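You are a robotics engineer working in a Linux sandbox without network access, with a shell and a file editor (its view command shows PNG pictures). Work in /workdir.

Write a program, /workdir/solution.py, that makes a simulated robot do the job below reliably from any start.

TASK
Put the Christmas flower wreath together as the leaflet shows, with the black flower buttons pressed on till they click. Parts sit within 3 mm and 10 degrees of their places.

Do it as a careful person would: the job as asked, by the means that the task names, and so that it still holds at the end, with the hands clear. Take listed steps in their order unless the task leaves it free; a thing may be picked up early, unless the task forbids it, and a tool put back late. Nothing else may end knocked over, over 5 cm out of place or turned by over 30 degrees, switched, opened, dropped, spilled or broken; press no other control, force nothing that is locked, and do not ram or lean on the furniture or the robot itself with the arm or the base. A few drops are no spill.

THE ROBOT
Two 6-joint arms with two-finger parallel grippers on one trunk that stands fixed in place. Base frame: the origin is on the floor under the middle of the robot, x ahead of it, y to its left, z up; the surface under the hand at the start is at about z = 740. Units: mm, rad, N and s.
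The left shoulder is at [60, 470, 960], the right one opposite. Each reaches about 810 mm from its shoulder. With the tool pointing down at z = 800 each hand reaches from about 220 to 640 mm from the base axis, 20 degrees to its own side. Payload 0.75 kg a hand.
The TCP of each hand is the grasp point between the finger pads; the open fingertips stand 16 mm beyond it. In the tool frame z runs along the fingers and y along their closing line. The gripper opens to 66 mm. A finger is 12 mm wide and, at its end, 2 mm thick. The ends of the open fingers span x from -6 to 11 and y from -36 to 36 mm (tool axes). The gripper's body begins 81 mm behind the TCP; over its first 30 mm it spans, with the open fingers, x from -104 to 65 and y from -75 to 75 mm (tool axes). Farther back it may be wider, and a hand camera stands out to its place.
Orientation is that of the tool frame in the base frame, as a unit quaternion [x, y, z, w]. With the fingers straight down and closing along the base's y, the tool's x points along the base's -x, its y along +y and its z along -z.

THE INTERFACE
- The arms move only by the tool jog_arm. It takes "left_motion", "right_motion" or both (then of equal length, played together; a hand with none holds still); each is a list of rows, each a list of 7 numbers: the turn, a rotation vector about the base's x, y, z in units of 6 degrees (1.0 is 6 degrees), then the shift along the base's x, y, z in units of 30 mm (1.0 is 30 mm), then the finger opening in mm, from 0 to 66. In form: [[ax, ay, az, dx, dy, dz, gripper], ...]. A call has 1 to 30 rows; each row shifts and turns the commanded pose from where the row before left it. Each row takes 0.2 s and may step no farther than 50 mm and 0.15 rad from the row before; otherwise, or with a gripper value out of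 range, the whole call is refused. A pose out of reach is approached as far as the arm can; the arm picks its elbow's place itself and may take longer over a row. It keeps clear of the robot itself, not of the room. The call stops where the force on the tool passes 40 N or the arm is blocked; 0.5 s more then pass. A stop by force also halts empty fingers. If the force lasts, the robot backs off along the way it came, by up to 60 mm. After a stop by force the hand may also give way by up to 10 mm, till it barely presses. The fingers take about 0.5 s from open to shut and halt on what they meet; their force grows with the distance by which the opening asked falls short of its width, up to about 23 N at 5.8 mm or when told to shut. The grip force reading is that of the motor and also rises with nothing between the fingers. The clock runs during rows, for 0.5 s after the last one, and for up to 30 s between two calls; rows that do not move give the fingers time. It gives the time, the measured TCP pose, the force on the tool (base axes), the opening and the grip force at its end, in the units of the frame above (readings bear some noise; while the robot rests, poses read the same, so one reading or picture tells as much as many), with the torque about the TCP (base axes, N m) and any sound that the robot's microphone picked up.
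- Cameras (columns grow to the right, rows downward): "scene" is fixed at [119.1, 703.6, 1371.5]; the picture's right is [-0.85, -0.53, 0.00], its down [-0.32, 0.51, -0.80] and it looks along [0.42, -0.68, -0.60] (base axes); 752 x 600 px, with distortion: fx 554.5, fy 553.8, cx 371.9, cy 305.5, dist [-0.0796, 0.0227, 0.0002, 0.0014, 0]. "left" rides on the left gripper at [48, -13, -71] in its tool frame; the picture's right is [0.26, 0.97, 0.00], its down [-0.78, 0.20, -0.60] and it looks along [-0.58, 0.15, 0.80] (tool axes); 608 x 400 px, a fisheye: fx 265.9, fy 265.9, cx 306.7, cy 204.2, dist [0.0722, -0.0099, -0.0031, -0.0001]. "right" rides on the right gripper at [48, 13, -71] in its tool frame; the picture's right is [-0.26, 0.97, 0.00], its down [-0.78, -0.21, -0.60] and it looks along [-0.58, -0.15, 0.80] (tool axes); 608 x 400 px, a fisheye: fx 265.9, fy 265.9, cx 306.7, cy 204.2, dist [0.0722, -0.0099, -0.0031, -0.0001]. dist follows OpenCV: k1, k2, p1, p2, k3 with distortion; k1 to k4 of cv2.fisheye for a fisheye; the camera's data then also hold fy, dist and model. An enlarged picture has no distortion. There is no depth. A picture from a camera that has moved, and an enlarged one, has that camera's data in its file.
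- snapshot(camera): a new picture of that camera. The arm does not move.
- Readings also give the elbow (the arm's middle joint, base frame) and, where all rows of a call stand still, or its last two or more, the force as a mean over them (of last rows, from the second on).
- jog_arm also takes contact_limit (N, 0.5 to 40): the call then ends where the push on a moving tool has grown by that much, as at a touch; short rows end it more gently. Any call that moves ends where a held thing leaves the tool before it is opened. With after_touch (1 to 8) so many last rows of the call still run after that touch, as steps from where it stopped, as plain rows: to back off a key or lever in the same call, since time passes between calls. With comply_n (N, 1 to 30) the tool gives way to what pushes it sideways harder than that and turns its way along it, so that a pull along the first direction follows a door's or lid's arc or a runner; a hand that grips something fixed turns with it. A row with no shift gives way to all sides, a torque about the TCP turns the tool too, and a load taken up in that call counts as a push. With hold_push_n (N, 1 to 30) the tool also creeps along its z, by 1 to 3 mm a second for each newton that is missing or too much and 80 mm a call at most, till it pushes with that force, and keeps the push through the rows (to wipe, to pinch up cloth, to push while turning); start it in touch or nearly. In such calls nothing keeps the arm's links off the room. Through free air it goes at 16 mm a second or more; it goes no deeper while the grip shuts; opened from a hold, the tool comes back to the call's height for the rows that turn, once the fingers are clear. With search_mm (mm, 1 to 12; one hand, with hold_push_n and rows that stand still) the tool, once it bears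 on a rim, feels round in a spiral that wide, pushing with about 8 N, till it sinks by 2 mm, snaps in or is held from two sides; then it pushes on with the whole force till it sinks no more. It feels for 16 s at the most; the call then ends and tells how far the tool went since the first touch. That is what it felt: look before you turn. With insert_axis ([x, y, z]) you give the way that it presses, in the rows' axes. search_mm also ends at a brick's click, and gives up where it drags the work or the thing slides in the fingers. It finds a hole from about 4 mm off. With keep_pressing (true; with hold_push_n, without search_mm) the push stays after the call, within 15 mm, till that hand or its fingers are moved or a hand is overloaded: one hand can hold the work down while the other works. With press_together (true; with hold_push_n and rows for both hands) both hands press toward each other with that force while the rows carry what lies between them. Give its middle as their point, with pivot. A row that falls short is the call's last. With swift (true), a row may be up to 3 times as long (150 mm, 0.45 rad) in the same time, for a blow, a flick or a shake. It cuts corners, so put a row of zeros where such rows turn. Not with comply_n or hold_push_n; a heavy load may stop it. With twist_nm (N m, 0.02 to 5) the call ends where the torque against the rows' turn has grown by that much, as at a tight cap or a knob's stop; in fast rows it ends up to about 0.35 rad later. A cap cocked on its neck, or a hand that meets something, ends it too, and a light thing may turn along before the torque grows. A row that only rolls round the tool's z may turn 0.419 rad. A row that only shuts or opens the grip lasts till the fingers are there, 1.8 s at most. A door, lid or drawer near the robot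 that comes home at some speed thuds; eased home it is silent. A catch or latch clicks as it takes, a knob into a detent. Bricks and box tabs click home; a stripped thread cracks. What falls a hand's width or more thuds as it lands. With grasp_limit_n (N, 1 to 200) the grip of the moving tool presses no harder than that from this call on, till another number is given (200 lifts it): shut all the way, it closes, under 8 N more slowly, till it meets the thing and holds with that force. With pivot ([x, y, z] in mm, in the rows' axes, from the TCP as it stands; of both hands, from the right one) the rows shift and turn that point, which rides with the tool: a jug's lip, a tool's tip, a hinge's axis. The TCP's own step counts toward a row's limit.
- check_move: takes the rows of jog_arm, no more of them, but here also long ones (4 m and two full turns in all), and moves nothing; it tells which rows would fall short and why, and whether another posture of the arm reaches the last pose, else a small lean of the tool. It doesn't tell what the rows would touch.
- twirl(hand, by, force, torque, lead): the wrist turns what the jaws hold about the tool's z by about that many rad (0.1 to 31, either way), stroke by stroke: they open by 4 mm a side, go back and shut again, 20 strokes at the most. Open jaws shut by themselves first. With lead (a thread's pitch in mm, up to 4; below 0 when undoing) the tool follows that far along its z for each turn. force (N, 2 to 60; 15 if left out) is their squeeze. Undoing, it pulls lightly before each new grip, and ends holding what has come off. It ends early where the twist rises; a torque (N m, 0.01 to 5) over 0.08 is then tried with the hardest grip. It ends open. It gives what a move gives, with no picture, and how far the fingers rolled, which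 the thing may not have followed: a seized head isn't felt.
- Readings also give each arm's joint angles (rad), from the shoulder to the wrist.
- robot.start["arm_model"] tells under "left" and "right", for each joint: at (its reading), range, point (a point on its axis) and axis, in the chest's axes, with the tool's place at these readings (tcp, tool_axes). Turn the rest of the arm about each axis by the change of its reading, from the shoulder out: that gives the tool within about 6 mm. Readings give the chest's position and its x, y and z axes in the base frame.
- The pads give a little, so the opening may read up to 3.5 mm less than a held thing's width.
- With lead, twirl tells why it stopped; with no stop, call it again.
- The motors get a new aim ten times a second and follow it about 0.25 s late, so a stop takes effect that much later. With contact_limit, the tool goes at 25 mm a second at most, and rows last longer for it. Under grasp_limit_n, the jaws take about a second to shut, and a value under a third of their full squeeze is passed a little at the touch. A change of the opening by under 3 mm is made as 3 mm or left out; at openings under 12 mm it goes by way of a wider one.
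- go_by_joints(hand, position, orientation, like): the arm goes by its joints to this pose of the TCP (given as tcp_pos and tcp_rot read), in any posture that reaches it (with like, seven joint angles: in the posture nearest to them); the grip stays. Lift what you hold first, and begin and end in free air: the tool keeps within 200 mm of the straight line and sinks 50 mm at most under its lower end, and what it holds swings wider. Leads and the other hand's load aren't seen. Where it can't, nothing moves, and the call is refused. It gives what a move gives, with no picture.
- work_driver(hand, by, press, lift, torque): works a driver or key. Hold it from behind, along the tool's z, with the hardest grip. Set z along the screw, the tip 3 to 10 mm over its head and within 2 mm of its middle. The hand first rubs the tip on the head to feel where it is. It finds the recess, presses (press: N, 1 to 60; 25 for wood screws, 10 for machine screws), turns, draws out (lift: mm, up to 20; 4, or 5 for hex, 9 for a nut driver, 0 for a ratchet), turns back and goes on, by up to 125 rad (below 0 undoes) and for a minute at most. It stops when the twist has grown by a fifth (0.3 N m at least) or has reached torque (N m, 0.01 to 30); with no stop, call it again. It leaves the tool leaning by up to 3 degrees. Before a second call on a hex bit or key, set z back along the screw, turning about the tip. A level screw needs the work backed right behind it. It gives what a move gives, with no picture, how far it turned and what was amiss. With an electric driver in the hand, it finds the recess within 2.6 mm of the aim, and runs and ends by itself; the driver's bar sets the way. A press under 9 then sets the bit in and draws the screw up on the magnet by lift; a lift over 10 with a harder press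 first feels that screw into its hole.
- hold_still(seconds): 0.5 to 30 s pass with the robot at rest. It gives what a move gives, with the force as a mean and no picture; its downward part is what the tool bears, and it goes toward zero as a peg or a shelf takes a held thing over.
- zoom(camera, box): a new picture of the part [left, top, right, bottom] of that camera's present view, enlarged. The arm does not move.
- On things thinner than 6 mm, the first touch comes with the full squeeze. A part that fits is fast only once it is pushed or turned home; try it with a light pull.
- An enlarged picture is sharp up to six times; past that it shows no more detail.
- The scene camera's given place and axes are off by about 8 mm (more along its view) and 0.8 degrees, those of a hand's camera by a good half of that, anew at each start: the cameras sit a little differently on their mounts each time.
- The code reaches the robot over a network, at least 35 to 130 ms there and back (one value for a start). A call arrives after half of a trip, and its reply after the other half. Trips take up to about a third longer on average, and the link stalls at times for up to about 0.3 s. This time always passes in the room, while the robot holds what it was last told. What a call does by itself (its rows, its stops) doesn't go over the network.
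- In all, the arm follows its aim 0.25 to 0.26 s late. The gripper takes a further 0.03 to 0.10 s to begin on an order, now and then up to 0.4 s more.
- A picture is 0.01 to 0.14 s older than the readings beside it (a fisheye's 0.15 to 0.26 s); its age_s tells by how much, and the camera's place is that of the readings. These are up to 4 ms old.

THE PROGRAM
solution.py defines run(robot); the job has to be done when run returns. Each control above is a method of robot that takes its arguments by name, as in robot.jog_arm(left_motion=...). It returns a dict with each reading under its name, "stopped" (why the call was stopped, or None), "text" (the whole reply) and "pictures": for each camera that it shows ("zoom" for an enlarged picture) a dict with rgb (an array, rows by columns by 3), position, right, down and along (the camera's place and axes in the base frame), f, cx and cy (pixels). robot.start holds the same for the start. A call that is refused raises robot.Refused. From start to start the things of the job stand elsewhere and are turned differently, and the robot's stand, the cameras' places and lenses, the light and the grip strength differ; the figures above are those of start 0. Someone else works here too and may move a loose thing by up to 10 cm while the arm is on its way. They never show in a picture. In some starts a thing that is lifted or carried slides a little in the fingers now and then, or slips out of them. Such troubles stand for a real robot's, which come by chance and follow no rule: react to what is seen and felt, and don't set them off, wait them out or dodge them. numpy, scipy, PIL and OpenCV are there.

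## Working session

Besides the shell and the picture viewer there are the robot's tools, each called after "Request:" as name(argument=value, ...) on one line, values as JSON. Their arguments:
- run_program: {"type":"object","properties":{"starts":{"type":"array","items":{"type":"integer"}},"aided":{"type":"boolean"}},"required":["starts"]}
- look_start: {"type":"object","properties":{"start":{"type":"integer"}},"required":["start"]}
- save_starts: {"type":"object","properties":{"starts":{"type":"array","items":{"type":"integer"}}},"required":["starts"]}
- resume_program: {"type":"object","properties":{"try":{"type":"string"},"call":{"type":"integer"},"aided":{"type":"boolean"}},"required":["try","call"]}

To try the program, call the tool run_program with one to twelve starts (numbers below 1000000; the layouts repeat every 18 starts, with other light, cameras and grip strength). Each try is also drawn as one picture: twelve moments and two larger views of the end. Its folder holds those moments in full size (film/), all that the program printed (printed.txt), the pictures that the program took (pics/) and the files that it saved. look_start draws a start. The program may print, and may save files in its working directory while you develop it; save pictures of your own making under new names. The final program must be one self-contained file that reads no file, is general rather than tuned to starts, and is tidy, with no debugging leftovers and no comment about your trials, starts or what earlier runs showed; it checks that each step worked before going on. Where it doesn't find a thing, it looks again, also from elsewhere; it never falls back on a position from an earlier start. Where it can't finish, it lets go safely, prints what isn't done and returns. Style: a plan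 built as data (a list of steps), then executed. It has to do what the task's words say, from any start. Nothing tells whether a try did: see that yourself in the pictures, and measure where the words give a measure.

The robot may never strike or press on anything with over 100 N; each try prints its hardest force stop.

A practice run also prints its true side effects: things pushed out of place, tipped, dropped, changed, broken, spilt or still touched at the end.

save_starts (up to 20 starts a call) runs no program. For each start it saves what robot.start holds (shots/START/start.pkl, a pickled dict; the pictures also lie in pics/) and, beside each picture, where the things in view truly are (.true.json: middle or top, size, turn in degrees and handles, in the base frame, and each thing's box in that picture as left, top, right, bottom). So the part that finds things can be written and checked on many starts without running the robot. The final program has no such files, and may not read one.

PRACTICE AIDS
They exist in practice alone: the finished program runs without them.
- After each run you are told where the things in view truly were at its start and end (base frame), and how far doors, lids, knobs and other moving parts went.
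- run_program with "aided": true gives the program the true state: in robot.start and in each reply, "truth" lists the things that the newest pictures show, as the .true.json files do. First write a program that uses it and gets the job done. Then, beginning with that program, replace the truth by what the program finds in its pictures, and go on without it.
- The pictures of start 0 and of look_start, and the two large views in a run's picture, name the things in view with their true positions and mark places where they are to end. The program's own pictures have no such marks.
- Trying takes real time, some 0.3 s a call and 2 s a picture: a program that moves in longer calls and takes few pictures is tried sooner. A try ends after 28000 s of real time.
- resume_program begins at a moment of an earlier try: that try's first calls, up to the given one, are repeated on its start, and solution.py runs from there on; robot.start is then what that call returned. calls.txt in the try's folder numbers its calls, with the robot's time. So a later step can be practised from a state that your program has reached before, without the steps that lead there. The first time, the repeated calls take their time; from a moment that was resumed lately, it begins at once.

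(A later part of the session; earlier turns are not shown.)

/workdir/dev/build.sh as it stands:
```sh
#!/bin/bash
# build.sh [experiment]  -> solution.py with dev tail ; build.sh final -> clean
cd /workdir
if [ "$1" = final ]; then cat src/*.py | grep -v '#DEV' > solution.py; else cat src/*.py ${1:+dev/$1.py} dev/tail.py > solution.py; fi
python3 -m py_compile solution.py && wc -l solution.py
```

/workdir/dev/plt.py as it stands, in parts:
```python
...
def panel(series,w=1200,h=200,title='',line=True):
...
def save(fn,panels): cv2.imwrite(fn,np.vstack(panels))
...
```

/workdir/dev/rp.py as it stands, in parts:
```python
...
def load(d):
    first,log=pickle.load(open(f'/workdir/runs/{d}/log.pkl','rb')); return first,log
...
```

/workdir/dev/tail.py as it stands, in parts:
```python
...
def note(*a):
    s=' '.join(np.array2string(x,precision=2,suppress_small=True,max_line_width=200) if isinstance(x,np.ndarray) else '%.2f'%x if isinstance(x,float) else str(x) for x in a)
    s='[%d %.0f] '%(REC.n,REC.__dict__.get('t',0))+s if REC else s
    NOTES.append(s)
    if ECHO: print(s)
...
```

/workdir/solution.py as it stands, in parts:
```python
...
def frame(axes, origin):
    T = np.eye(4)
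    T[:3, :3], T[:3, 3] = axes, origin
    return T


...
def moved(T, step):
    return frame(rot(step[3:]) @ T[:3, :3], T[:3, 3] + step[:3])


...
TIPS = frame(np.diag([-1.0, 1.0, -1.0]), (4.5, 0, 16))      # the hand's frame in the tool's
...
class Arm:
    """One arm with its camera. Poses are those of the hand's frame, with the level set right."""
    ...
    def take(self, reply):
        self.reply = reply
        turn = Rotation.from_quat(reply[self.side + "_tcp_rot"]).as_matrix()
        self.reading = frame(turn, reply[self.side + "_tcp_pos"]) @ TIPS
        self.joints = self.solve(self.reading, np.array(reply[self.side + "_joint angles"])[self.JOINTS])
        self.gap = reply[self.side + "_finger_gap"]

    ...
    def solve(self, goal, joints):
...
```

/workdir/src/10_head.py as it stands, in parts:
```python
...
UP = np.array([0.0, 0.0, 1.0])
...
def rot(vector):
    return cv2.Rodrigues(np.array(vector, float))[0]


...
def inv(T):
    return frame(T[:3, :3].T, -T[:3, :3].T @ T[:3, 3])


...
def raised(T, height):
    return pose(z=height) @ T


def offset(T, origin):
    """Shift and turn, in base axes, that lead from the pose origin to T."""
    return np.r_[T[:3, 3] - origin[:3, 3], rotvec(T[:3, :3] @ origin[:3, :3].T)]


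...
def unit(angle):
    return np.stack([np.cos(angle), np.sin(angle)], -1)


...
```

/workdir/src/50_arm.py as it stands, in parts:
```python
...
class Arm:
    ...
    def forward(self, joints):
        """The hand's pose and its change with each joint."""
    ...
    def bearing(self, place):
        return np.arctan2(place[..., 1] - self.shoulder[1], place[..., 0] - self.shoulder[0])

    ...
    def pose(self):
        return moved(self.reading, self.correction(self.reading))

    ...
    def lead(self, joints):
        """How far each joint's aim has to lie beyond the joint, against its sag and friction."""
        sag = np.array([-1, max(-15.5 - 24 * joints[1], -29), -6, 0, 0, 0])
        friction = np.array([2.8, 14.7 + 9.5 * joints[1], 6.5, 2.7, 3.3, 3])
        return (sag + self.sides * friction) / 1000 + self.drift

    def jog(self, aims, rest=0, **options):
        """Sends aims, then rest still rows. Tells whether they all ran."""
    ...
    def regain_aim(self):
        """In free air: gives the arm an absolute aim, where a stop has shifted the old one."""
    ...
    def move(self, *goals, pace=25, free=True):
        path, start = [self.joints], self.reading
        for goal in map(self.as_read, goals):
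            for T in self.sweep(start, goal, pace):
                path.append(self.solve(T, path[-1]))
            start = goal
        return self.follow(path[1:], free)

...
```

View /workdir/pics/a.png

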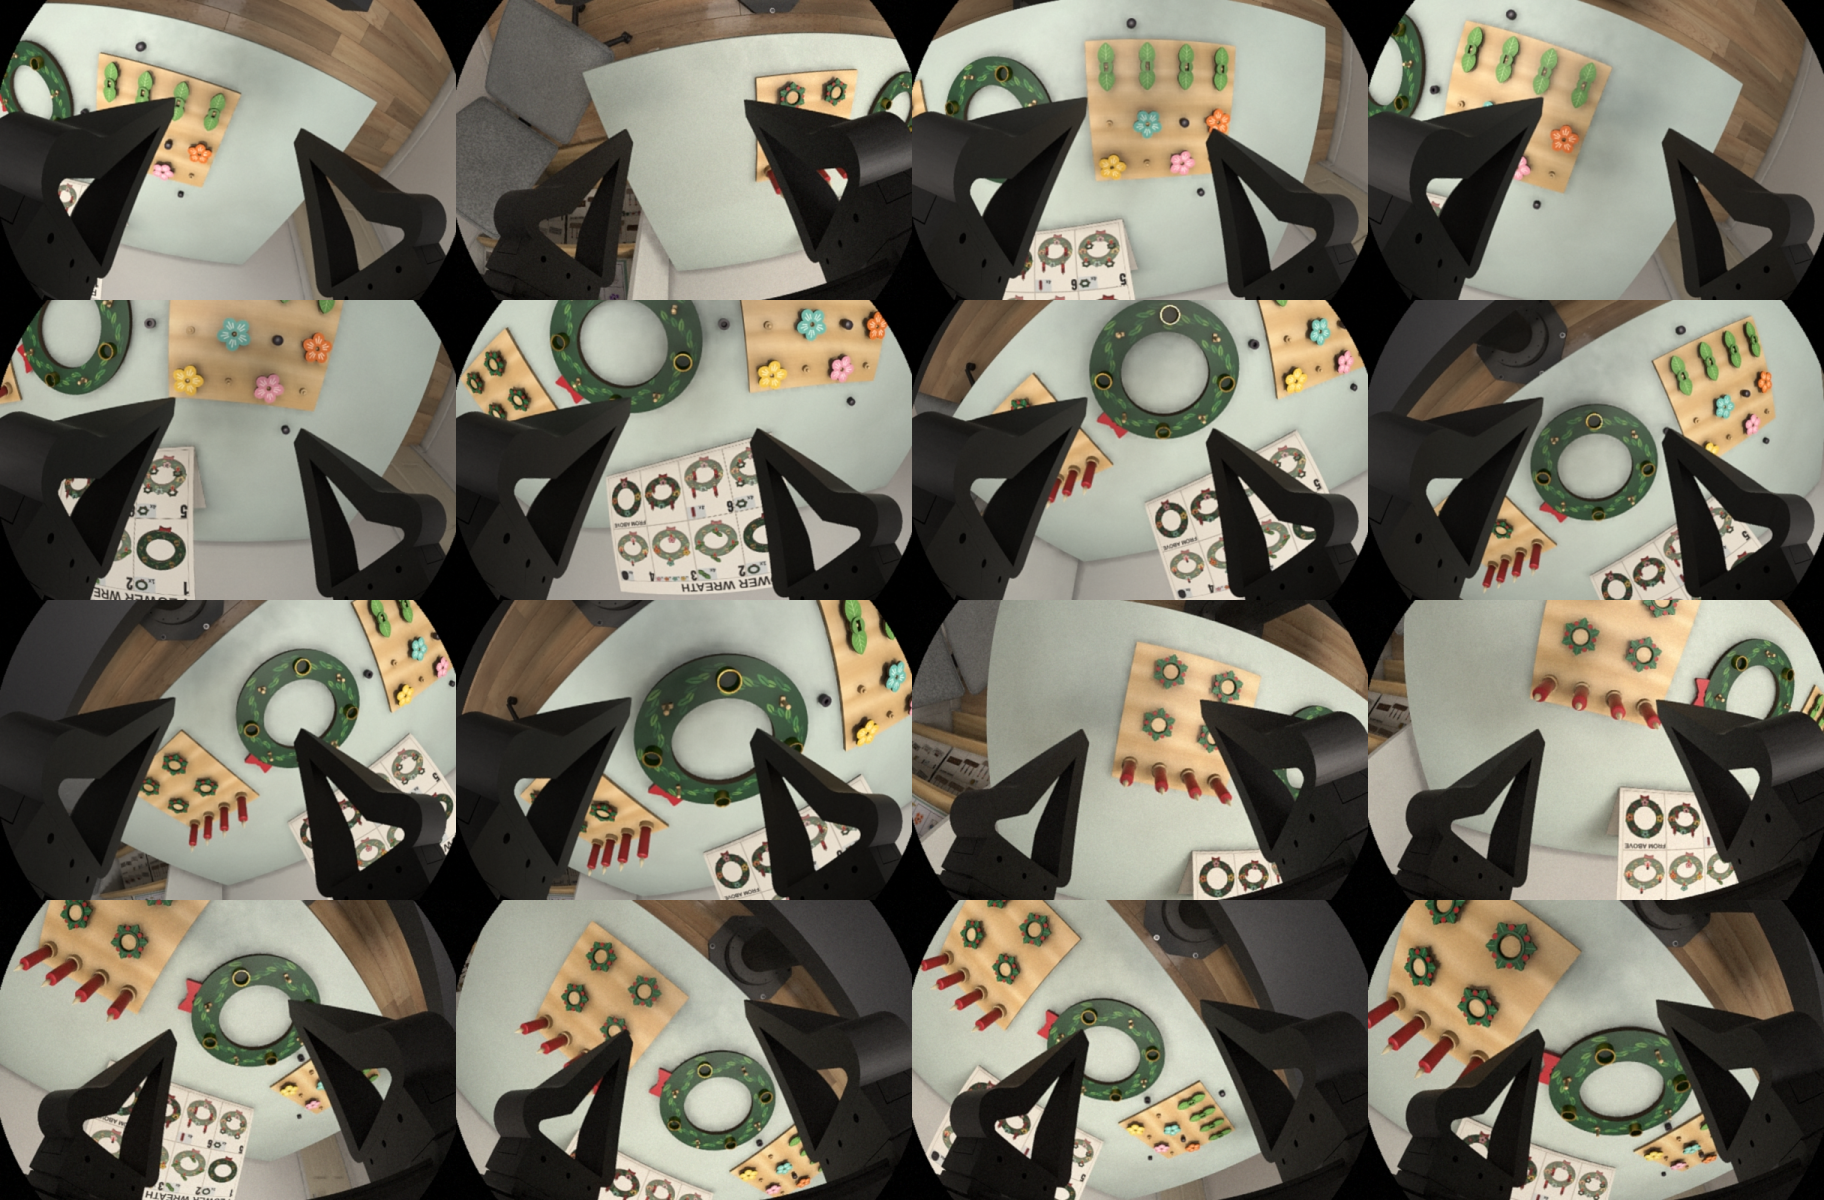

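```bash
cd /workdir; head -12 runs/010_start7/calls.txt | cut -c1-200; python3 - <<'E'
import sys; sys.path.insert(0,'/workdir/dev')
from rp import *
import solution as S
from solution import *
np.set_printoptions(precision=1,suppress=True,linewidth=200,floatmode='fixed',sign=' ')
first,log=load('010_start7')
class R: start=first
arms={s:Arm(R,s) for s in('left','right')}
aim={}
for i,(n,k,r) in enumerate(log):
    if n=='go_by_joints':
        aim[k['hand']]=frame(Rotation.from_quat(k['orientation']).as_matrix(),k['position']); arms[k['hand']].take(r)
    if n=='jog_arm':
        s='left' if 'left_motion' in k else 'right'; a=arms[s]; q0=a.joints; c0=a.solve(aim[s]@TIPS,q0)
        for row in k[s+'_motion']: aim[s]=moved(aim[s],np.r_[np.array(row[3:6])*30,np.array(row[:3])*radians(6)])
        a.take(r); c=a.solve(aim[s]@TIPS,a.joints)
        if 22<i<46 or 70<i<90: print(i+1,len(k[s+'_motion']),'dcmd',(c-c0)*1e3,'dq',(a.joints-q0)*1e3,'lag',(c-a.joints)*1e3)
E
```

```text
1 0.8 s go_by_joints
2 5.0 s jog_arm
3 6.1 s jog_arm
4 6.2 s snapshot
5 7.0 s go_by_joints
6 10.6 s jog_arm
7 11.8 s jog_arm
8 11.9 s snapshot
9 14.8 s jog_arm
10 14.9 s snapshot
11 17.2 s jog_arm
12 17.3 s snapshot
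24 3 dcmd [-0.7 -2.5  4.8  1.4 -1.8  8.8] dq [-3.4 -0.6  3.4  3.7 -0.1  9.0] lag [ -2.1 -48.6   9.1   0.3  -9.2   0.8]
25 3 dcmd [ 6.6  2.1 -3.1 -5.9 12.0 -7.7] dq [ 0.3 -1.2  2.3 -0.1  3.3 -6.8] lag [  4.1 -45.3   3.7  -5.5  -0.5  -0.1]
26 3 dcmd [ 0.8 -1.1  2.3 -0.4 -9.3  7.7] dq [ 2.5 -3.3  6.6 -7.3 -8.7  5.3] lag [  2.5 -43.1  -0.6   1.4  -1.1   2.3]
27 3 dcmd [-6.0 -3.2  6.6  8.6 -5.0  1.0] dq [ 0.2 -2.2  3.9  4.6 -1.7  2.6] lag [ -3.7 -44.2   2.1   5.4  -4.3   0.7]
28 3 dcmd [ -0.5  38.8 -15.8   0.9  10.4  -8.0] dq [ 0.3  0.8 -1.6  0.9  2.7  0.0] lag [ -4.5  -6.1 -12.1   5.4   3.4  -7.3]
29 3 dcmd [ -0.6  -0.7   2.6   0.5 -12.7  -2.3] dq [ -1.9  -1.8   3.1   2.0 -11.1  -4.2] lag [ -3.3  -4.9 -12.6   3.9   1.8  -5.4]
30 3 dcmd [ 5.9 -1.8  3.1 -5.9  5.7  0.2] dq [-0.8  0.9 -1.1  1.8  3.9 -8.4] lag [ 3.3 -7.6 -8.4 -3.8  3.7  3.2]
31 3 dcmd [ 0.7  3.2 -8.2 -1.4  9.2  5.6] dq [ 1.8  0.8 -1.3 -6.6  5.8  3.6] lag [  2.2  -5.2 -15.3   1.4   7.1   5.3]
32 3 dcmd [-5.8  0.8 -2.9  7.3  1.2  2.2] dq [-4.5  0.2  0.4  8.3  2.2  2.2] lag [  0.9  -4.6 -18.6   0.3   6.1   5.3]
33 5 dcmd [  5.6  12.6  31.3  -7.7 -39.9   1.1] dq [  1.7  12.7  12.0  -3.7 -27.4   2.7] lag [ 4.8 -4.7  0.7 -3.7 -6.4  3.7]
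34 3 dcmd [ 1.2  0.4  1.6 -0.5 -2.9 -6.2] dq [ 2.9  1.9  1.0 -6.6 -2.1 -1.5] lag [ 3.1 -6.2  1.3  2.4 -7.2 -1.0]
35 3 dcmd [-5.9  0.5 -1.1  8.2  0.8 -1.0] dq [-0.9  0.0  0.3  9.4 -0.2 -3.6] lag [-1.9 -5.6 -0.1  1.3 -6.1  1.6]
36 3 dcmd [ 5.8  0.0  0.3 -7.2 -0.9  7.0] dq [ 3.8  1.8  1.9 -6.5 -2.8  5.7] lag [ 0.1 -7.4 -1.7  0.6 -4.2  2.9]
37 3 dcmd [ -5.6 -40.1   1.8   6.8  -1.4  -6.5] dq [-1.8 -5.3  9.0  8.5 -9.8 -4.4] lag [ -3.7 -42.3  -8.8  -1.1   4.2   0.8]
38 3 dcmd [ -0.8  40.3 -13.0  -8.2  11.2   7.7] dq [-0.2  2.8 -6.2 -6.6  8.7  8.1] lag [ -4.4  -4.8 -15.6  -2.7   6.8   0.3]
39 3 dcmd [ -0.7 -39.3  -1.4   5.9   0.3  -8.4] dq [-1.7  0.2 -9.8 -0.0  9.6 -3.5] lag [ -3.5 -44.3  -7.2   3.2  -2.5  -4.6]
40 3 dcmd [  5.7  -0.0  16.5   0.5 -11.1  -0.6] dq [  0.9  -2.0   6.8   3.8 -11.1  -7.4] lag [  1.3 -42.3   2.5  -0.2  -2.6   2.2]
41 3 dcmd [-5.6 -0.6 -0.1 -6.8  8.3  9.1] dq [-2.6 -0.4  7.0 -2.0 -1.2  3.3] lag [ -1.6 -42.5  -4.6  -5.1   7.0   7.9]
42 4 dcmd [  6.6  46.8  10.2  -0.4 -21.8   1.4] dq [  2.3   7.9  15.4  -3.8 -17.1   5.3] lag [ 2.6 -3.7 -9.9 -1.7  2.2  4.0]
43 3 dcmd [ -5.8   0.2 -19.0   6.9   8.5  -7.3] dq [  0.9   1.6 -14.4  -0.9  11.0   1.2] lag [ -4.1  -5.1 -14.5   6.1  -0.2  -4.5]
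44 3 dcmd [ 0.0  1.2 -1.1  1.9 -7.6 -1.8] dq [-1.6  1.3 -2.5  4.7 -3.2 -4.9] lag [ -2.5  -5.1 -13.0   3.2  -4.6  -1.4]
45 3 dcmd [ 5.7  1.3 -2.5 -5.8  9.1 -0.6] dq [ 0.4  1.3 -2.2 -0.0  0.9 -5.0] lag [  2.9  -5.2 -13.4  -2.6   3.6   3.0]
46 3 dcmd [ 0.1  1.3 -2.2 -0.4  3.1  7.1] dq [ 1.7  0.7 -0.8 -4.7  4.5  8.5] lag [  1.2  -4.6 -14.8   1.7   2.1   1.6]
72 5 dcmd [ -0.1  51.1  22.2   0.5 -40.2  -5.1] dq [ -1.7   8.9  25.3   3.8 -36.0  -3.6] lag [-3.7 -1.0 -2.5  0.7 -2.2 -0.3]
73 3 dcmd [  5.6   2.1 -15.1  -6.8   8.3   7.5] dq [ 0.8  5.8 -2.9 -6.6  2.3  7.3] lag [  1.1  -4.7 -14.6   0.5   3.8  -0.1]
74 3 dcmd [  0.4 -39.8  -0.6   7.3   0.5  -8.1] dq [-0.2 -2.7 -1.0  2.9  0.2 -7.3] lag [  1.6 -41.8 -14.3   4.9   4.1  -0.9]
75 3 dcmd [ 0.4 -0.5  0.1  0.5  0.5  7.5] dq [ 0.3  0.1 -2.6  3.8  0.8  1.8] lag [  1.8 -42.5 -11.5   1.6   3.9   4.8]
76 3 dcmd [ 0.3 40.2 12.8 -6.8  0.0  0.6] dq [-0.7  1.1 -0.8  0.8  6.0 -0.9] lag [ 2.8 -3.4  2.1 -6.0 -2.1  6.3]
77 3 dcmd [ 0.6 -0.0  1.6 -1.9 -6.6  1.1] dq [ 0.0  1.2  1.2 -1.9 -1.5  0.6] lag [ 3.4 -4.6  2.5 -6.0 -7.3  6.8]
78 3 dcmd [ 0.6  1.2 -1.0 -0.9  0.3 -0.8] dq [ 0.2  0.2  1.0  0.0 -1.2  0.2] lag [ 3.8 -3.6  0.5 -6.9 -5.7  5.8]
79 3 dcmd [ 0.5  0.2  1.0 -0.9 -1.9  0.2] dq [-0.1  1.5  2.3  0.9 -2.0 -0.4] lag [ 4.5 -4.9 -0.8 -8.7 -5.6  6.4]
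80 3 dcmd [  0.6 -40.5 -12.0  -1.4  -1.1   1.4] dq [  4.0  -2.5  -2.5 -10.2  -1.4   7.1] lag [  1.1 -43.0 -10.3   0.1  -5.2   0.7]
81 4 dcmd [ -7.0  45.2  23.6   9.1 -16.4  -8.7] dq [ -2.4   8.2   6.4   5.6 -12.8  -6.7] lag [-3.5 -5.9  6.9  3.7 -8.8 -1.2]
82 3 dcmd [-0.2  1.1 -2.4  0.9 10.9 -0.7] dq [-0.3  1.3  3.1 -0.1  0.1 -0.3] lag [-3.4 -6.1  1.4  4.7  2.0 -1.7]
83 3 dcmd [ -0.0 -41.4   4.8   1.0 -11.4   7.4] dq [-2.5 -1.6  6.3  5.7 -7.3  2.0] lag [ -1.0 -45.8  -0.1  -0.0  -2.1   3.7]
84 3 dcmd [  5.6  -0.9 -15.3  -7.3   8.5  -6.2] dq [ 0.1 -2.0 -3.9 -3.7  3.2 -2.3] lag [  4.5 -44.7 -11.5  -3.6   3.1  -0.2]
85 3 dcmd [ 1.1 -0.1  0.4 -0.0 -7.3 -2.0] dq [ 2.8  0.5 -5.7 -3.7  2.5  1.3] lag [  2.8 -45.3  -5.4   0.2  -6.7  -3.4]
86 3 dcmd [-5.9  0.2 12.3  5.4  0.9  8.0] dq [-0.6 -2.5  5.7  1.9 -4.0  5.1] lag [ -2.5 -42.6   1.2   3.7  -1.7  -0.6]
87 3 dcmd [ -0.0  39.2 -13.3   0.9   7.6  -8.2] dq [-0.1 -1.4  2.4  1.9 -1.9 -0.7] lag [ -2.4  -2.0 -14.6   2.7   7.8  -8.1]
88 3 dcmd [ 0.0  1.8 -1.5 -0.0  1.9 -1.9] dq [-0.2  1.4 -2.1  1.8  4.3 -9.7] lag [ -2.2  -1.5 -14.0   0.8   5.4  -0.3]
89 3 dcmd [ 5.6 -1.1  0.5 -5.4 -7.4  9.0] dq [ 0.1  2.5 -3.9 -0.0  1.4  0.1] lag [ 3.3 -5.2 -9.6 -4.6 -3.4  8.6]
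90 3 dcmd [-0.0  5.5 16.8 -0.9 -8.8  2.9] dq [ 1.8  8.6 -2.0 -3.8 -4.8 11.9] lag [ 1.5 -8.2  9.3 -1.7 -7.3 -0.4]
```

```bash
cd /workdir; cat > dev/x2.py <<'E'
def run(robot):
    a=Arm(robot,'left'); a.regain_aim()
    b=a.bearing(np.array([430.,0])); T=pose(*(a.shoulder[:2]+520*unit(b)),880,b); a.move(T)
    def rep(tag): note(tag,offset(a.pose,T)[:3],offset(a.pose,T)[3:]*1e3,(a.joints-q0)*1e3)
    q0=a.joints; a.drift[:]=0
    for i in range(4): a.jog([],rest=2); rep('still')
    a.sides[:]=0; C=a.forward(a.joints+a.lead(a.joints))[0]
    for i in range(6): a.jog([moved(C,np.r_[0,0,0.01*(i%2),0,0,0])]); rep('tiny')
    for i in range(6): a.jog([moved(C,np.r_[0,0,0.2*(i%2),0,0,0])],rest=3); rep('tiny+rest')
    for i in range(6):
        a.jog([moved(C,np.r_[0,0,0.2*(k%2),0,0,0]) for k in range(20)]); rep('dither')
    def gbj(q):
        aim=a.forward(q)[0]; tool=aim@inv(TIPS)
        a.take(robot.go_by_joints(hand='left',position=tool[:3,3].tolist(),orientation=Rotation.from_matrix(tool[:3,:3]).as_quat().tolist())); a.aim=aim
    c=a.solve(C,a.joints)
    for i in range(4): gbj(c); rep('gbj same')
    for i in range(14): gbj(c+np.array([0,0,0,1,1,1])*.002*(i+1)); rep('gbj ramp')
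    c=c+np.array([0,0,0,1,1,1])*.028
    for i in range(14): a.jog([a.forward(c+np.array([0,0,0,1,1,1])*.002*(i+1))[0]]); rep('jog ramp')
    c=c+np.array([0,0,0,1,1,1])*.028
    for i in range(14): a.jog([a.forward(c+np.array([0,0,0,1,1,1])*.002*(i+1))[0]],contact_limit=30); rep('jog ramp cl')
E
dev/build.sh x2
```

```text
780 solution.py
```

Request:
run_program(starts=[7])

```text
start 7: the program ran to its end; ended at 83 s after 70 calls; force stops 0; side effects: none; picture: runs/011_start7/film.png
truly, at the start (base frame, mm): wreath ring middle [479.0, 58.0, 759.0], turned 16.0 degrees; wooden leaf pair middle [412.0, 479.0, 760.0], turned 178.0 degrees; pink wooden flower middle [579.0, 411.0, 760.0], turned 88.0 degrees; holly collar middle [391.0, -186.0, 761.0], turned 120.0 degrees; red battery candle middle [566.0, -150.0, 794.0], turned 90.0 degrees; wooden leaf pair middle [409.0, 415.0, 760.0], turned 178.0 degrees; orange wooden flower middle [505.0, 477.0, 760.0], turned 113.0 degrees; holly collar middle [392.0, -286.0, 761.0], turned 120.0 degrees; red battery candle middle [566.0, -206.0, 794.0], turned 90.0 degrees; wooden leaf pair middle [407.0, 351.0, 760.0], turned 178.0 degrees; teal wooden flower middle [500.0, 349.0, 760.0], turned 138.0 degrees; holly collar middle [481.0, -185.0, 761.0], turned 120.0 degrees; red battery candle middle [567.0, -262.0, 794.0], turned 90.0 degrees; wooden leaf pair middle [405.0, 287.0, 760.0], turned 178.0 degrees; yellow wooden flower middle [573.0, 282.0, 760.0], turned 163.0 degrees; holly collar middle [482.0, -285.0, 761.0], turned 120.0 degrees
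truly, at the end (base frame, mm): wreath ring middle [479.0, 58.0, 759.0], turned 16.0 degrees; wooden leaf pair middle [412.0, 479.0, 760.0], turned 178.0 degrees; pink wooden flower middle [579.0, 411.0, 760.0], turned 88.0 degrees; holly collar middle [391.0, -186.0, 761.0], turned 120.0 degrees; red battery candle middle [566.0, -150.0, 794.0], turned 90.0 degrees; wooden leaf pair middle [409.0, 415.0, 760.0], turned 178.0 degrees; orange wooden flower middle [505.0, 477.0, 760.0], turned 113.0 degrees; holly collar middle [392.0, -286.0, 761.0], turned 120.0 degrees; red battery candle middle [566.0, -206.0, 794.0], turned 90.0 degrees; wooden leaf pair middle [407.0, 351.0, 760.0], turned 178.0 degrees; teal wooden flower middle [500.0, 349.0, 760.0], turned 138.0 degrees; holly collar middle [481.0, -185.0, 761.0], turned 120.0 degrees; red battery candle middle [567.0, -262.0, 794.0], turned 90.0 degrees; wooden leaf pair middle [405.0, 287.0, 760.0], turned 178.0 degrees; yellow wooden flower middle [573.0, 282.0, 760.0], turned 163.0 degrees; holly collar middle [482.0, -285.0, 761.0], turned 120.0 degrees
```

```bash
cd /workdir; cat runs/011_start7/notes.txt | sed 's/  */ /g'
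```

```text
[3 4] still [2.07 1.17 0.3 ] [ 1.8 -0.87 5.68] [-0.06 1.13 -2.02 0. 0.89 -0.06]
[4 5] still [2.29 1.03 0.39] [-0.87 -1.8 5.68] [-0.6 -0.29 0.17 0.95 -2.56 -0.8 ]
[5 6] still [2.59 1.03 0.59] [-0.87 -1.8 5.68] [-1.04 0.29 -1.54 0.95 -1.42 -1.24]
[6 7] still [2.79 0.83 0.69] [-0.87 -1.8 5.68] [-1.1 1.33 -3.74 0.95 -0.26 -1.31]
[7 8] tiny [3.43 0.54 0.89] [ 0.05 -4.47 5.68] [-0.63 2.86 -7.16 -1.78 0.7 -0.26]
[8 9] tiny [3.43 0.64 0.89] [ 0.05 -4.47 5.68] [-0.74 2.54 -6.59 -1.78 0.45 -0.38]
[9 10] tiny [3.43 0.74 0.89] [ 0.05 -4.47 5.68] [-0.86 2.23 -6.03 -1.78 0.2 -0.49]
[10 10] tiny [3.43 0.74 0.89] [ 0.05 -4.47 5.68] [-0.86 2.23 -6.03 -1.78 0.2 -0.49]
[11 11] tiny [3.43 0.84 0.89] [ 0.05 -4.47 5.68] [-0.98 1.91 -5.46 -1.78 -0.05 -0.61]
[12 12] tiny [3.43 0.94 0.89] [ 0.05 -4.47 5.68] [-1.1 1.6 -4.9 -1.78 -0.3 -0.73]
[13 13] tiny+rest [3.43 0.94 0.99] [ 0.05 -4.47 5.68] [-1.1 1.51 -5.09 -1.78 -0.03 -0.73]
[14 15] tiny+rest [3.53 1.04 0.99] [ 0.05 -4.47 5.68] [-1.37 1.45 -4.97 -1.78 -0.08 -1. ]
[15 16] tiny+rest [3.53 1.04 1.19] [ 0.05 -4.47 5.68] [-1.37 1.28 -5.35 -1.78 0.47 -1. ]
[16 17] tiny+rest [3.63 1.14 1.59] [ 0.05 -4.47 5.68] [-1.63 0.87 -5.99 -1.78 1.51 -1.27]
[17 19] tiny+rest [3.63 1.24 1.59] [ 0.05 -4.47 5.68] [-1.75 0.56 -5.42 -1.78 1.26 -1.39]
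[18 20] tiny+rest [3.63 1.24 1.59] [ 0.05 -4.47 5.68] [-1.75 0.56 -5.42 -1.78 1.26 -1.39]
[19 25] dither [3.64 1.1 1.78] [-2.62 -5.4 5.68] [-1.99 -1.44 -2.53 -0.82 -2.31 -1.82]
[20 29] dither [3.54 1.2 1.88] [-2.62 -5.4 5.68] [-1.96 -2.09 -1.71 -0.82 -2.48 -1.79]
[21 34] dither [3.67 0.78 2.27] [-3.49 -7.2 5.68] [-1.3 -2.37 -2.56 -1.72 -3.14 -0.94]
[22 38] dither [3.67 0.68 2.77] [-3.49 -7.2 5.68] [-1.18 -2.48 -4.07 -1.72 -1.53 -0.83]
[23 43] dither [3.57 0.78 2.87] [-3.49 -7.2 5.68] [-1.15 -3.13 -3.25 -1.72 -1.7 -0.8 ]
[24 48] dither [3.57 0.78 3.07] [-3.49 -7.2 5.68] [-1.15 -3.29 -3.63 -1.72 -1.15 -0.8 ]
[25 48] gbj same [3.47 0.78 3.07] [-3.49 -7.2 5.68] [-1. -3.54 -3.19 -1.72 -1.34 -0.65]
[26 49] gbj same [3.47 0.78 3.07] [-3.49 -7.2 5.68] [-1. -3.54 -3.19 -1.72 -1.34 -0.65]
[27 50] gbj same [3.47 0.78 3.07] [-3.49 -7.2 5.68] [-1. -3.54 -3.19 -1.72 -1.34 -0.65]
[28 51] gbj same [3.37 0.78 3.07] [-3.49 -7.2 5.68] [-0.86 -3.79 -2.74 -1.72 -1.54 -0.5 ]
[29 51] gbj ramp [2.61 1.11 3.18] [-1.75 -3.6 7.48] [-0.83 -3.69 -3.29 0.06 2.5 0.95]
[30 52] gbj ramp [2.63 1.09 3.28] [-2.62 -5.4 10.15] [-0.49 -5.21 -0.9 -0.84 -0.15 4.15]
[31 53] gbj ramp [2.6 1.1 3.28] [-1.75 -3.6 10.15] [-0.83 -3.77 -3.48 0.06 2.78 3.62]
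[32 54] gbj ramp [0.65 0.12 3.69] [-6.32 5.29 12.82] [-0.81 -4.25 -3.96 10.08 5.64 4.25]
[33 54] gbj ramp [0.65 0.12 3.69] [-6.32 5.29 12.82] [-0.81 -4.25 -3.96 10.08 5.64 4.25]
[34 55] gbj ramp [0.65 0.22 3.69] [-6.32 5.29 12.82] [-0.93 -4.57 -3.4 10.08 5.4 4.13]
[35 56] gbj ramp [-1.09 2.03 3.84] [ 1.64 12.54 19.09] [-0.87 -5.39 -2.23 10.9 15.77 10.34]
[36 57] gbj ramp [-1.01 1.99 4.04] [-0.16 13.42 20.9 ] [-1.71 -6.02 -1.79 12.74 15.07 10.94]
[37 58] gbj ramp [-1.46 1.79 4.25] [ 0.71 15.22 25.37] [-1.22 -5.14 -4.03 13.67 18.19 15.74]
[38 58] gbj ramp [-1.46 1.79 4.35] [ 0.71 15.22 25.37] [-1.22 -5.22 -4.22 13.66 18.47 15.74]
[39 59] gbj ramp [-3.08 0.39 4.35] [-4.74 22.31 29.84] [-0.86 -4.87 -4.74 22.81 18.66 18.77]
[40 60] gbj ramp [-3.13 0.48 4.36] [-5.67 24.98 29.84] [-2. -4.45 -5.45 25.52 19.88 17.11]
[41 61] gbj ramp [-3.13 0.58 4.36] [-5.67 24.98 29.84] [-2.11 -4.76 -4.88 25.52 19.63 16.99]
[42 62] gbj ramp [-4.62 2. 4.3 ] [ 3.23 29.57 36.13] [-0.91 -4.41 -5.1 23.73 29.23 24.93]
[43 62] jog ramp [-4.63 1.99 4.4 ] [ 3.23 29.56 38.78] [-0.91 -4.52 -5.24 23.75 29.45 27.58]
[44 63] jog ramp [-5.17 1.84 4.1 ] [ 1.43 30.44 45.07] [-0.76 -5.98 -1.6 25.66 26.3 33.6 ]
[45 64] jog ramp [-5.7 1.84 3.71] [ 2.3 32.22 47.72] [-0.36 -5.49 -1.07 26.61 27.02 36.46]
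[46 65] jog ramp [-7.86 0.74 3.52] [-4.08 41.98 47.71] [-0.62 -6.47 1.6 38.44 26.2 33.85]
[47 66] jog ramp [-7.96 0.74 3.42] [-4.08 41.98 47.71] [-0.47 -6.63 2.24 38.44 25.73 33.98]
[48 66] jog ramp [-8.97 1.71 3.36] [ 1.21 48.3 52.18] [-0.92 -5.21 0.23 40.31 34.29 37.8 ]
[49 67] jog ramp [-8.97 1.71 3.36] [ 1.21 48.3 52.18] [-0.92 -5.21 0.23 40.31 34.29 37.8 ]
[50 68] jog ramp [-9.2 2.02 3.47] [ 2.09 50.1 52.18] [-1.33 -5.3 0.11 41.21 36.3 37.26]
[51 69] jog ramp [-9.64 1.57 3.67] [ 0.29 50.99 58.47] [-0.97 -6.03 0.76 43.15 35.35 43.52]
[52 70] jog ramp [-9.74 1.66 3.67] [ 0.29 51.01 60.29] [-0.96 -6.61 1.8 43.2 34.87 45.33]
[53 70] jog ramp [-12.56 2.44 3.84] [ 6.4 63.6 64.75] [-0.39 -5.39 -0.2 49.74 48.01 49.44]
[54 71] jog ramp [-12.56 2.34 3.94] [ 6.4 63.6 64.75] [-0.27 -5.16 -0.95 49.74 48.52 49.58]
[55 72] jog ramp [-12.92 2.31 3.75] [ 5.47 66.27 69.22] [-0.88 -5.13 -0.22 52.54 48.54 52.9 ]
[56 73] jog ramp [-12.92 2.41 3.65] [ 5.47 66.27 69.22] [-1. -5.36 0.53 52.54 48.03 52.75]
[57 73] jog ramp cl [-13.02 2.51 3.65] [ 5.47 66.27 69.22] [-0.97 -5.92 1.54 52.54 47.58 52.76]
[58 74] jog ramp cl [-13.47 2.37 3.95] [ 4.55 68.93 73.68] [-1.32 -6.26 1.23 55.35 48.99 56.41]
[59 75] jog ramp cl [-14.54 3.66 2.29] [10.77 72.61 75.51] [-0.99 -5.3 5.52 54.65 50.86 58.62]
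[60 76] jog ramp cl [-16.91 2.99 2.62] [ 7.06 83.33 77.33] [-1.13 -6.38 6.99 65.62 53.92 58.34]
[61 76] jog ramp cl [-17.05 2.99 2.73] [ 7.93 85.08 79.96] [-1.35 -5.38 4.96 66.56 56.62 60.7 ]
[62 77] jog ramp cl [-17.06 3.09 2.73] [ 7.94 85.12 81.8 ] [-1.5 -5.72 5.57 66.64 56.33 62.35]
[63 78] jog ramp cl [-17.78 2.85 2.63] [ 6.13 85.95 84.43] [-0.9 -7.57 9.26 68.53 53.43 65.08]
[64 79] jog ramp cl [-18.23 3.79 2.26] [ 9.68 88.74 88.1 ] [-1.48 -7.49 10.66 68.74 56.38 68.19]
[65 80] jog ramp cl [-19.33 3.96 2.18] [ 9.63 93.16 95.18] [-1.68 -8.61 13.28 72.59 57.24 74.35]
[66 80] jog ramp cl [-19.88 4.2 2.4 ] [13.18 95.92 97.02] [-1.25 -7.09 10.09 72.77 63.3 76.85]
[67 81] jog ramp cl [-20.42 4.29 2.31] [12.26 98.68 96.23] [-1.66 -7.8 11.87 75.52 63.2 75.1 ]
[68 82] jog ramp cl [-21.06 4.2 2.53] [ 14.93 99.54 103.32] [-0.41 -7.22 10.24 74.95 66.56 83.71]
[69 83] jog ramp cl [-21.93 4.95 2.86] [ 17.55 104.99 100.68] [-1.11 -7.26 9.7 77.65 72.62 80.15]
[70 83] jog ramp cl [-21.93 4.85 3.16] [ 17.55 104.99 100.68] [-1. -7.21 8.59 77.65 73.67 80.34]
[70 83] cpu 0.20
```

```bash
cd /workdir; python3 - <<'E'
import sys; sys.path.insert(0,'/workdir/dev')
from rp import *
import plt
from solution import *
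first,log=load('011_start7')
class R: start=first
a=Arm(R,'left'); Q=[];C=[];K=[];P=[]
for i,(n,k,r) in enumerate(log):
    if n=='go_by_joints': aim=frame(Rotation.from_quat(k['orientation']).as_matrix(),k['position'])
    else:
        for row in k['left_motion']: aim=moved(aim,np.r_[np.array(row[3:6])*30,np.array(row[:3])*radians(6)])
    a.take(r)
    if i>0: Q.append(np.array(r['left_joint angles'])[a.JOINTS]); C.append(a.solve(aim@TIPS,a.joints)); K.append(a.joints); P.append(offset(a.reading@inv(TIPS),aim))
Q,C,K,P=map(np.array,(Q,C,K,P))
plt.save('pics/a.png',[np.hstack([plt.panel([(Q[:,j]-C[:,j])*1e3,(K[:,j]-C[:,j])*1e3],w=800,h=170,title='q-cmd j%d (blue raw, red ik)'%j),plt.panel([P[:,j]*(1e3 if j>2 else 1)],w=700,h=170,title='pose-cmd %d'%j)]) for j in range(6)])
print(log[40][2]['text'])
E
```

```text
time_s: 60.8
left_tcp_pos: [381.8, 58.6, 900.3]
left_tcp_rot: [0.423, 0.906, -0.008, -0.01]
left_wrist_force: [4.4, -5.9, 0.5]
left_moment: [0.01, -0.12, -0.03]
left_finger_gap: 65.9
left_gripper_force: 0.0
left_joint angles: [0.899, 0.658, 0.0, 1.117, 0.023, 1.377, 0.021]
left_elbow: [204.1, 289.0, 1160.9]
right_tcp_pos: [311.9, -168.6, 1060.9]
right_tcp_rot: [-0.001, 1.0, -0.003, -0.004]
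right_wrist_force: [-0.6, -0.2, 0.0]
right_moment: [-0.02, -0.02, -0.03]
right_finger_gap: 65.9
right_gripper_force: 0.1
right_joint angles: [0.874, 0.12, 0.0, 1.419, 0.002, 1.613, 0.871]
right_elbow: [121.1, -397.2, 1251.1]
chest position: [-0.0, -0.2, 960.0]
chest axes: [[1.0, 0.0, 0.0], [0.0, 1.0, 0.0], [0.0, 0.0, 1.0]]
```

View /workdir/pics/a.png

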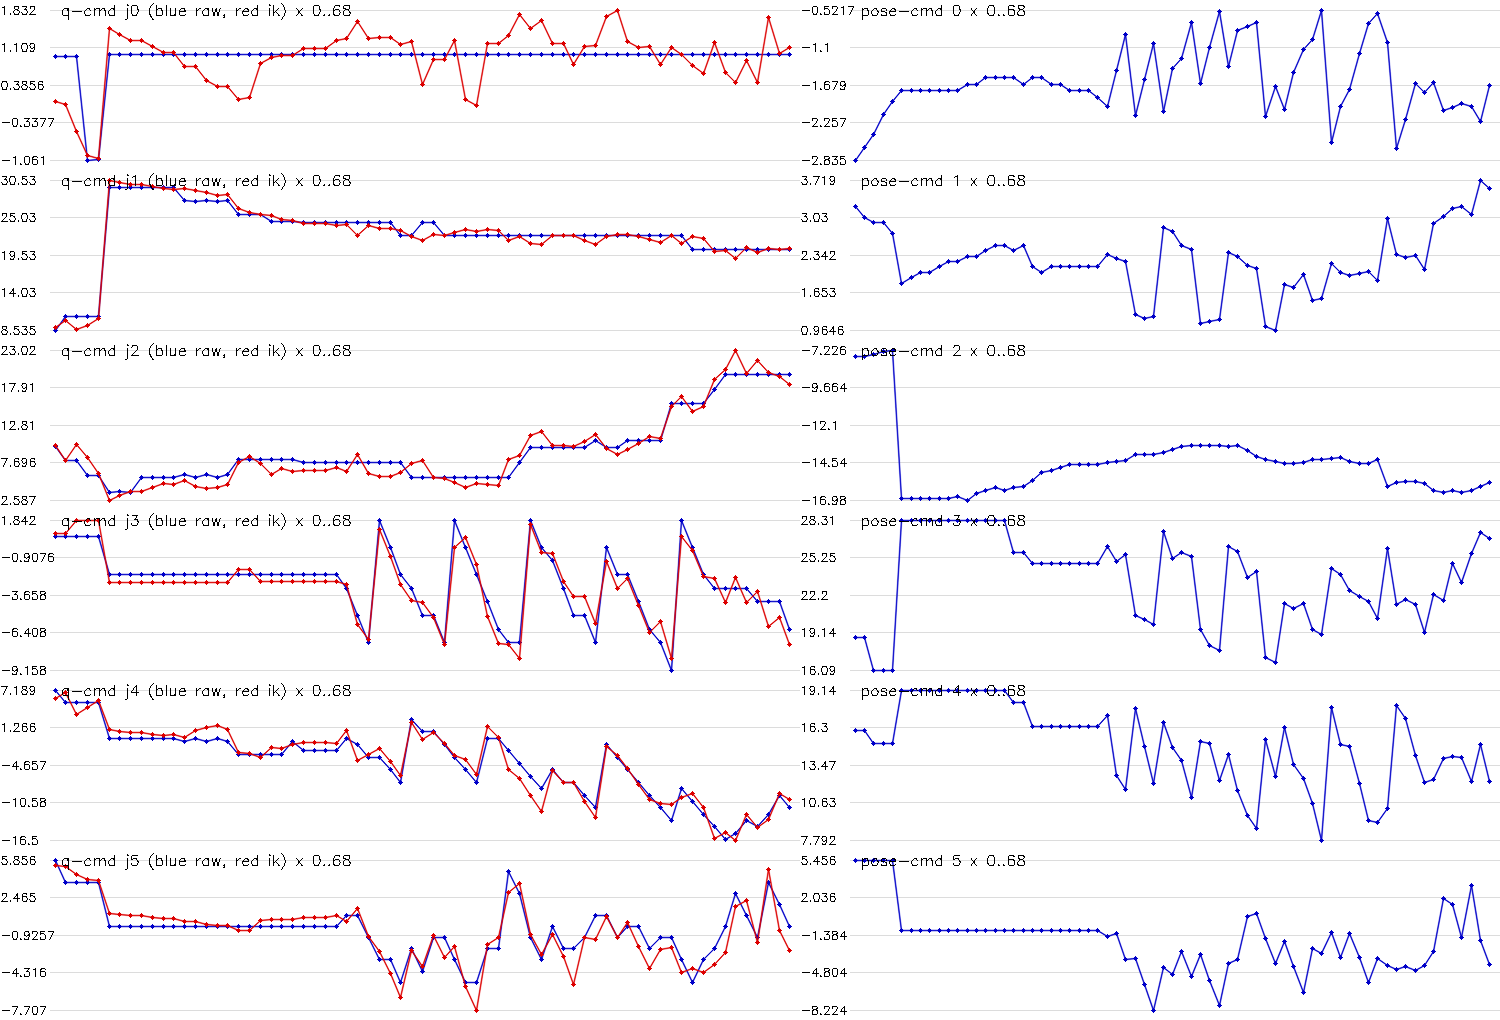

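```bash
cd /workdir; cat > dev/x2.py <<'E'
def run(robot):
    rng=np.random.default_rng(0)
    a=Arm(robot,'left'); a.regain_aim()
    b=a.bearing(np.array([430.,0])); T=pose(*(a.shoulder[:2]+520*unit(b)),880,b); a.move(T)
    q0=a.joints; a.drift[:]=0; a.sides[:]=0; c0=q0+a.lead(q0)
    F=lambda q:a.forward(q)[0]
    def raw(): return np.array(a.reply['left_joint angles'])[a.JOINTS]
    def series(tag,make,n=7):
        E=[];L=[]
        for i in range(n):
            C=moved(F(c0),np.r_[rng.uniform(-1,1,3),0,0,0]); c=a.solve(C,c0)
            aims,rest=make(c,C); a.jog(aims,rest=rest); E.append(offset(a.reading,C)[:3]@rot(UP*b)); L.append((raw()-c)*1e3)
        E=np.array(E);L=np.array(L); note(tag,'mean',E[1:].mean(0),'sd',E[1:].std(0),'lag',L[1:].mean(0).round(1),'sd',L[1:].std(0).round(1))
    A=np.array([.014,-.06,-.025,.03,.05,.03])
    for n in(1,2,4):
        series('all joints %d'%n,lambda c,C:([F(c-A),F(c-A)]+[F(c-A*(1-(k+1)/n)) for k in range(n)],1))
    for n in(1,3):
        series('vertical %d'%n,lambda c,C:([raised(C,40),raised(C,40)]+[raised(C,40*(1-(k+1)/n)) for k in range(n)],1))
    W=np.array([0,0,0,.02,.02,.02])
    series('wrist 1',lambda c,C:([F(c-W),F(c)],1))
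    series('wrist 1 hold',lambda c,C:([F(c-W),F(c-W),F(c)],1))
    D=np.array([.008,.03,.014,.014,.014,.014])
    series('decay',lambda c,C:([F(c+D*k*(-1)**i) for i,k in enumerate(np.linspace(1.6,0,9))],1))
    series('ease',lambda c,C:([F(c-A),F(c-A)]+[F(c-A*k) for k in(.6,.3,.12,.04,0)],1))
E
dev/build.sh x2
```

```text
783 solution.py
```

Request:
run_program(starts=[7])

```text
start 7: the program ran to its end; ended at 115 s after 65 calls; force stops 0; side effects: none; picture: runs/012_start7/film.png
truly, at the start (base frame, mm): wreath ring middle [479.0, 58.0, 759.0], turned 16.0 degrees; wooden leaf pair middle [412.0, 479.0, 760.0], turned 178.0 degrees; pink wooden flower middle [579.0, 411.0, 760.0], turned 88.0 degrees; holly collar middle [391.0, -186.0, 761.0], turned 120.0 degrees; red battery candle middle [566.0, -150.0, 794.0], turned 90.0 degrees; wooden leaf pair middle [409.0, 415.0, 760.0], turned 178.0 degrees; orange wooden flower middle [505.0, 477.0, 760.0], turned 113.0 degrees; holly collar middle [392.0, -286.0, 761.0], turned 120.0 degrees; red battery candle middle [566.0, -206.0, 794.0], turned 90.0 degrees; wooden leaf pair middle [407.0, 351.0, 760.0], turned 178.0 degrees; teal wooden flower middle [500.0, 349.0, 760.0], turned 138.0 degrees; holly collar middle [481.0, -185.0, 761.0], turned 120.0 degrees; red battery candle middle [567.0, -262.0, 794.0], turned 90.0 degrees; wooden leaf pair middle [405.0, 287.0, 760.0], turned 178.0 degrees; yellow wooden flower middle [573.0, 282.0, 760.0], turned 163.0 degrees; holly collar middle [482.0, -285.0, 761.0], turned 120.0 degrees
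truly, at the end (base frame, mm): wreath ring middle [479.0, 58.0, 759.0], turned 16.0 degrees; wooden leaf pair middle [412.0, 479.0, 760.0], turned 178.0 degrees; pink wooden flower middle [579.0, 411.0, 760.0], turned 88.0 degrees; holly collar middle [391.0, -186.0, 761.0], turned 120.0 degrees; red battery candle middle [566.0, -150.0, 794.0], turned 90.0 degrees; wooden leaf pair middle [409.0, 415.0, 760.0], turned 178.0 degrees; orange wooden flower middle [505.0, 477.0, 760.0], turned 113.0 degrees; holly collar middle [392.0, -286.0, 761.0], turned 120.0 degrees; red battery candle middle [566.0, -206.0, 794.0], turned 90.0 degrees; wooden leaf pair middle [407.0, 351.0, 760.0], turned 178.0 degrees; teal wooden flower middle [500.0, 349.0, 760.0], turned 138.0 degrees; holly collar middle [481.0, -185.0, 761.0], turned 120.0 degrees; red battery candle middle [567.0, -262.0, 794.0], turned 90.0 degrees; wooden leaf pair middle [405.0, 287.0, 760.0], turned 178.0 degrees; yellow wooden flower middle [573.0, 282.0, 760.0], turned 163.0 degrees; holly collar middle [482.0, -285.0, 761.0], turned 120.0 degrees
```

```bash
cd /workdir; cat runs/012_start7/notes.txt | sed 's/  */ /g'
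```

```text
[9 13] all joints 1 mean [ -6.86 3.82 -27.71] sd [1.95 1.35 1.83] lag [-6.3 45.3 13.8 -2.7 -2.3 -6.7] sd [ 3.1 7.8 13.8 2.2 9. 2.3]
[16 24] all joints 2 mean [ -5.99 1.73 -27.99] sd [1.19 0.94 0.88] lag [-2.9 49.7 7.7 -0.9 0.5 -3.6] sd [1.4 4.4 9.5 2.3 5.7 2.4]
[23 38] all joints 4 mean [ -6.88 1.98 -28.61] sd [0.49 0.41 0.38] lag [-1.8 47.2 14.1 -4.7 -2.5 -1.7] sd [1.3 3.2 6.5 1.8 5.4 1.8]
[30 47] vertical 1 mean [ -2.72 -0.15 -12. ] sd [1.71 1. 4.42] lag [ 3. 19.9 5.8 -6.4 -1.4 3.4] sd [1.9 4.3 8.9 0. 4.9 1.9]
[37 60] vertical 3 mean [-2.38 0.37 -8.97] sd [0.71 0.79 1.6 ] lag [ 2.5 16.3 1.6 -6.4 3. 2. ] sd [1.9 3.1 6.5 0. 4.9 1.6]
[44 68] wrist 1 mean [ -2.45 0.32 -10.08] sd [0.84 0.51 1.28] lag [ 1.5 17.9 4.2 -4.4 1.3 -1.6] sd [0.6 2.3 4.6 1.8 4.6 1.9]
[51 77] wrist 1 hold mean [-0.66 -0.81 -7.52] sd [0.96 0.76 0.81] lag [ 3.5 17.3 -5.5 -3.6 4.5 -1. ] sd [0.5 2.5 4.6 2.3 4.6 2.3]
[58 100] decay mean [ -3.43 -0.07 -15.98] sd [0.83 1.06 2.52] lag [ 1. 30.2 0.9 -2.4 4.8 1.6] sd [1.6 4.9 5. 1.6 4.3 2.6]
[65 115] ease mean [ -5.27 2.44 -26.8 ] sd [0.53 0.31 0.66] lag [-2.1 54.1 -5. -5.9 11.8 -1.9] sd [0.7 1.8 3.2 0.5 2.4 1.9]
[65 115] cpu 0.24
```

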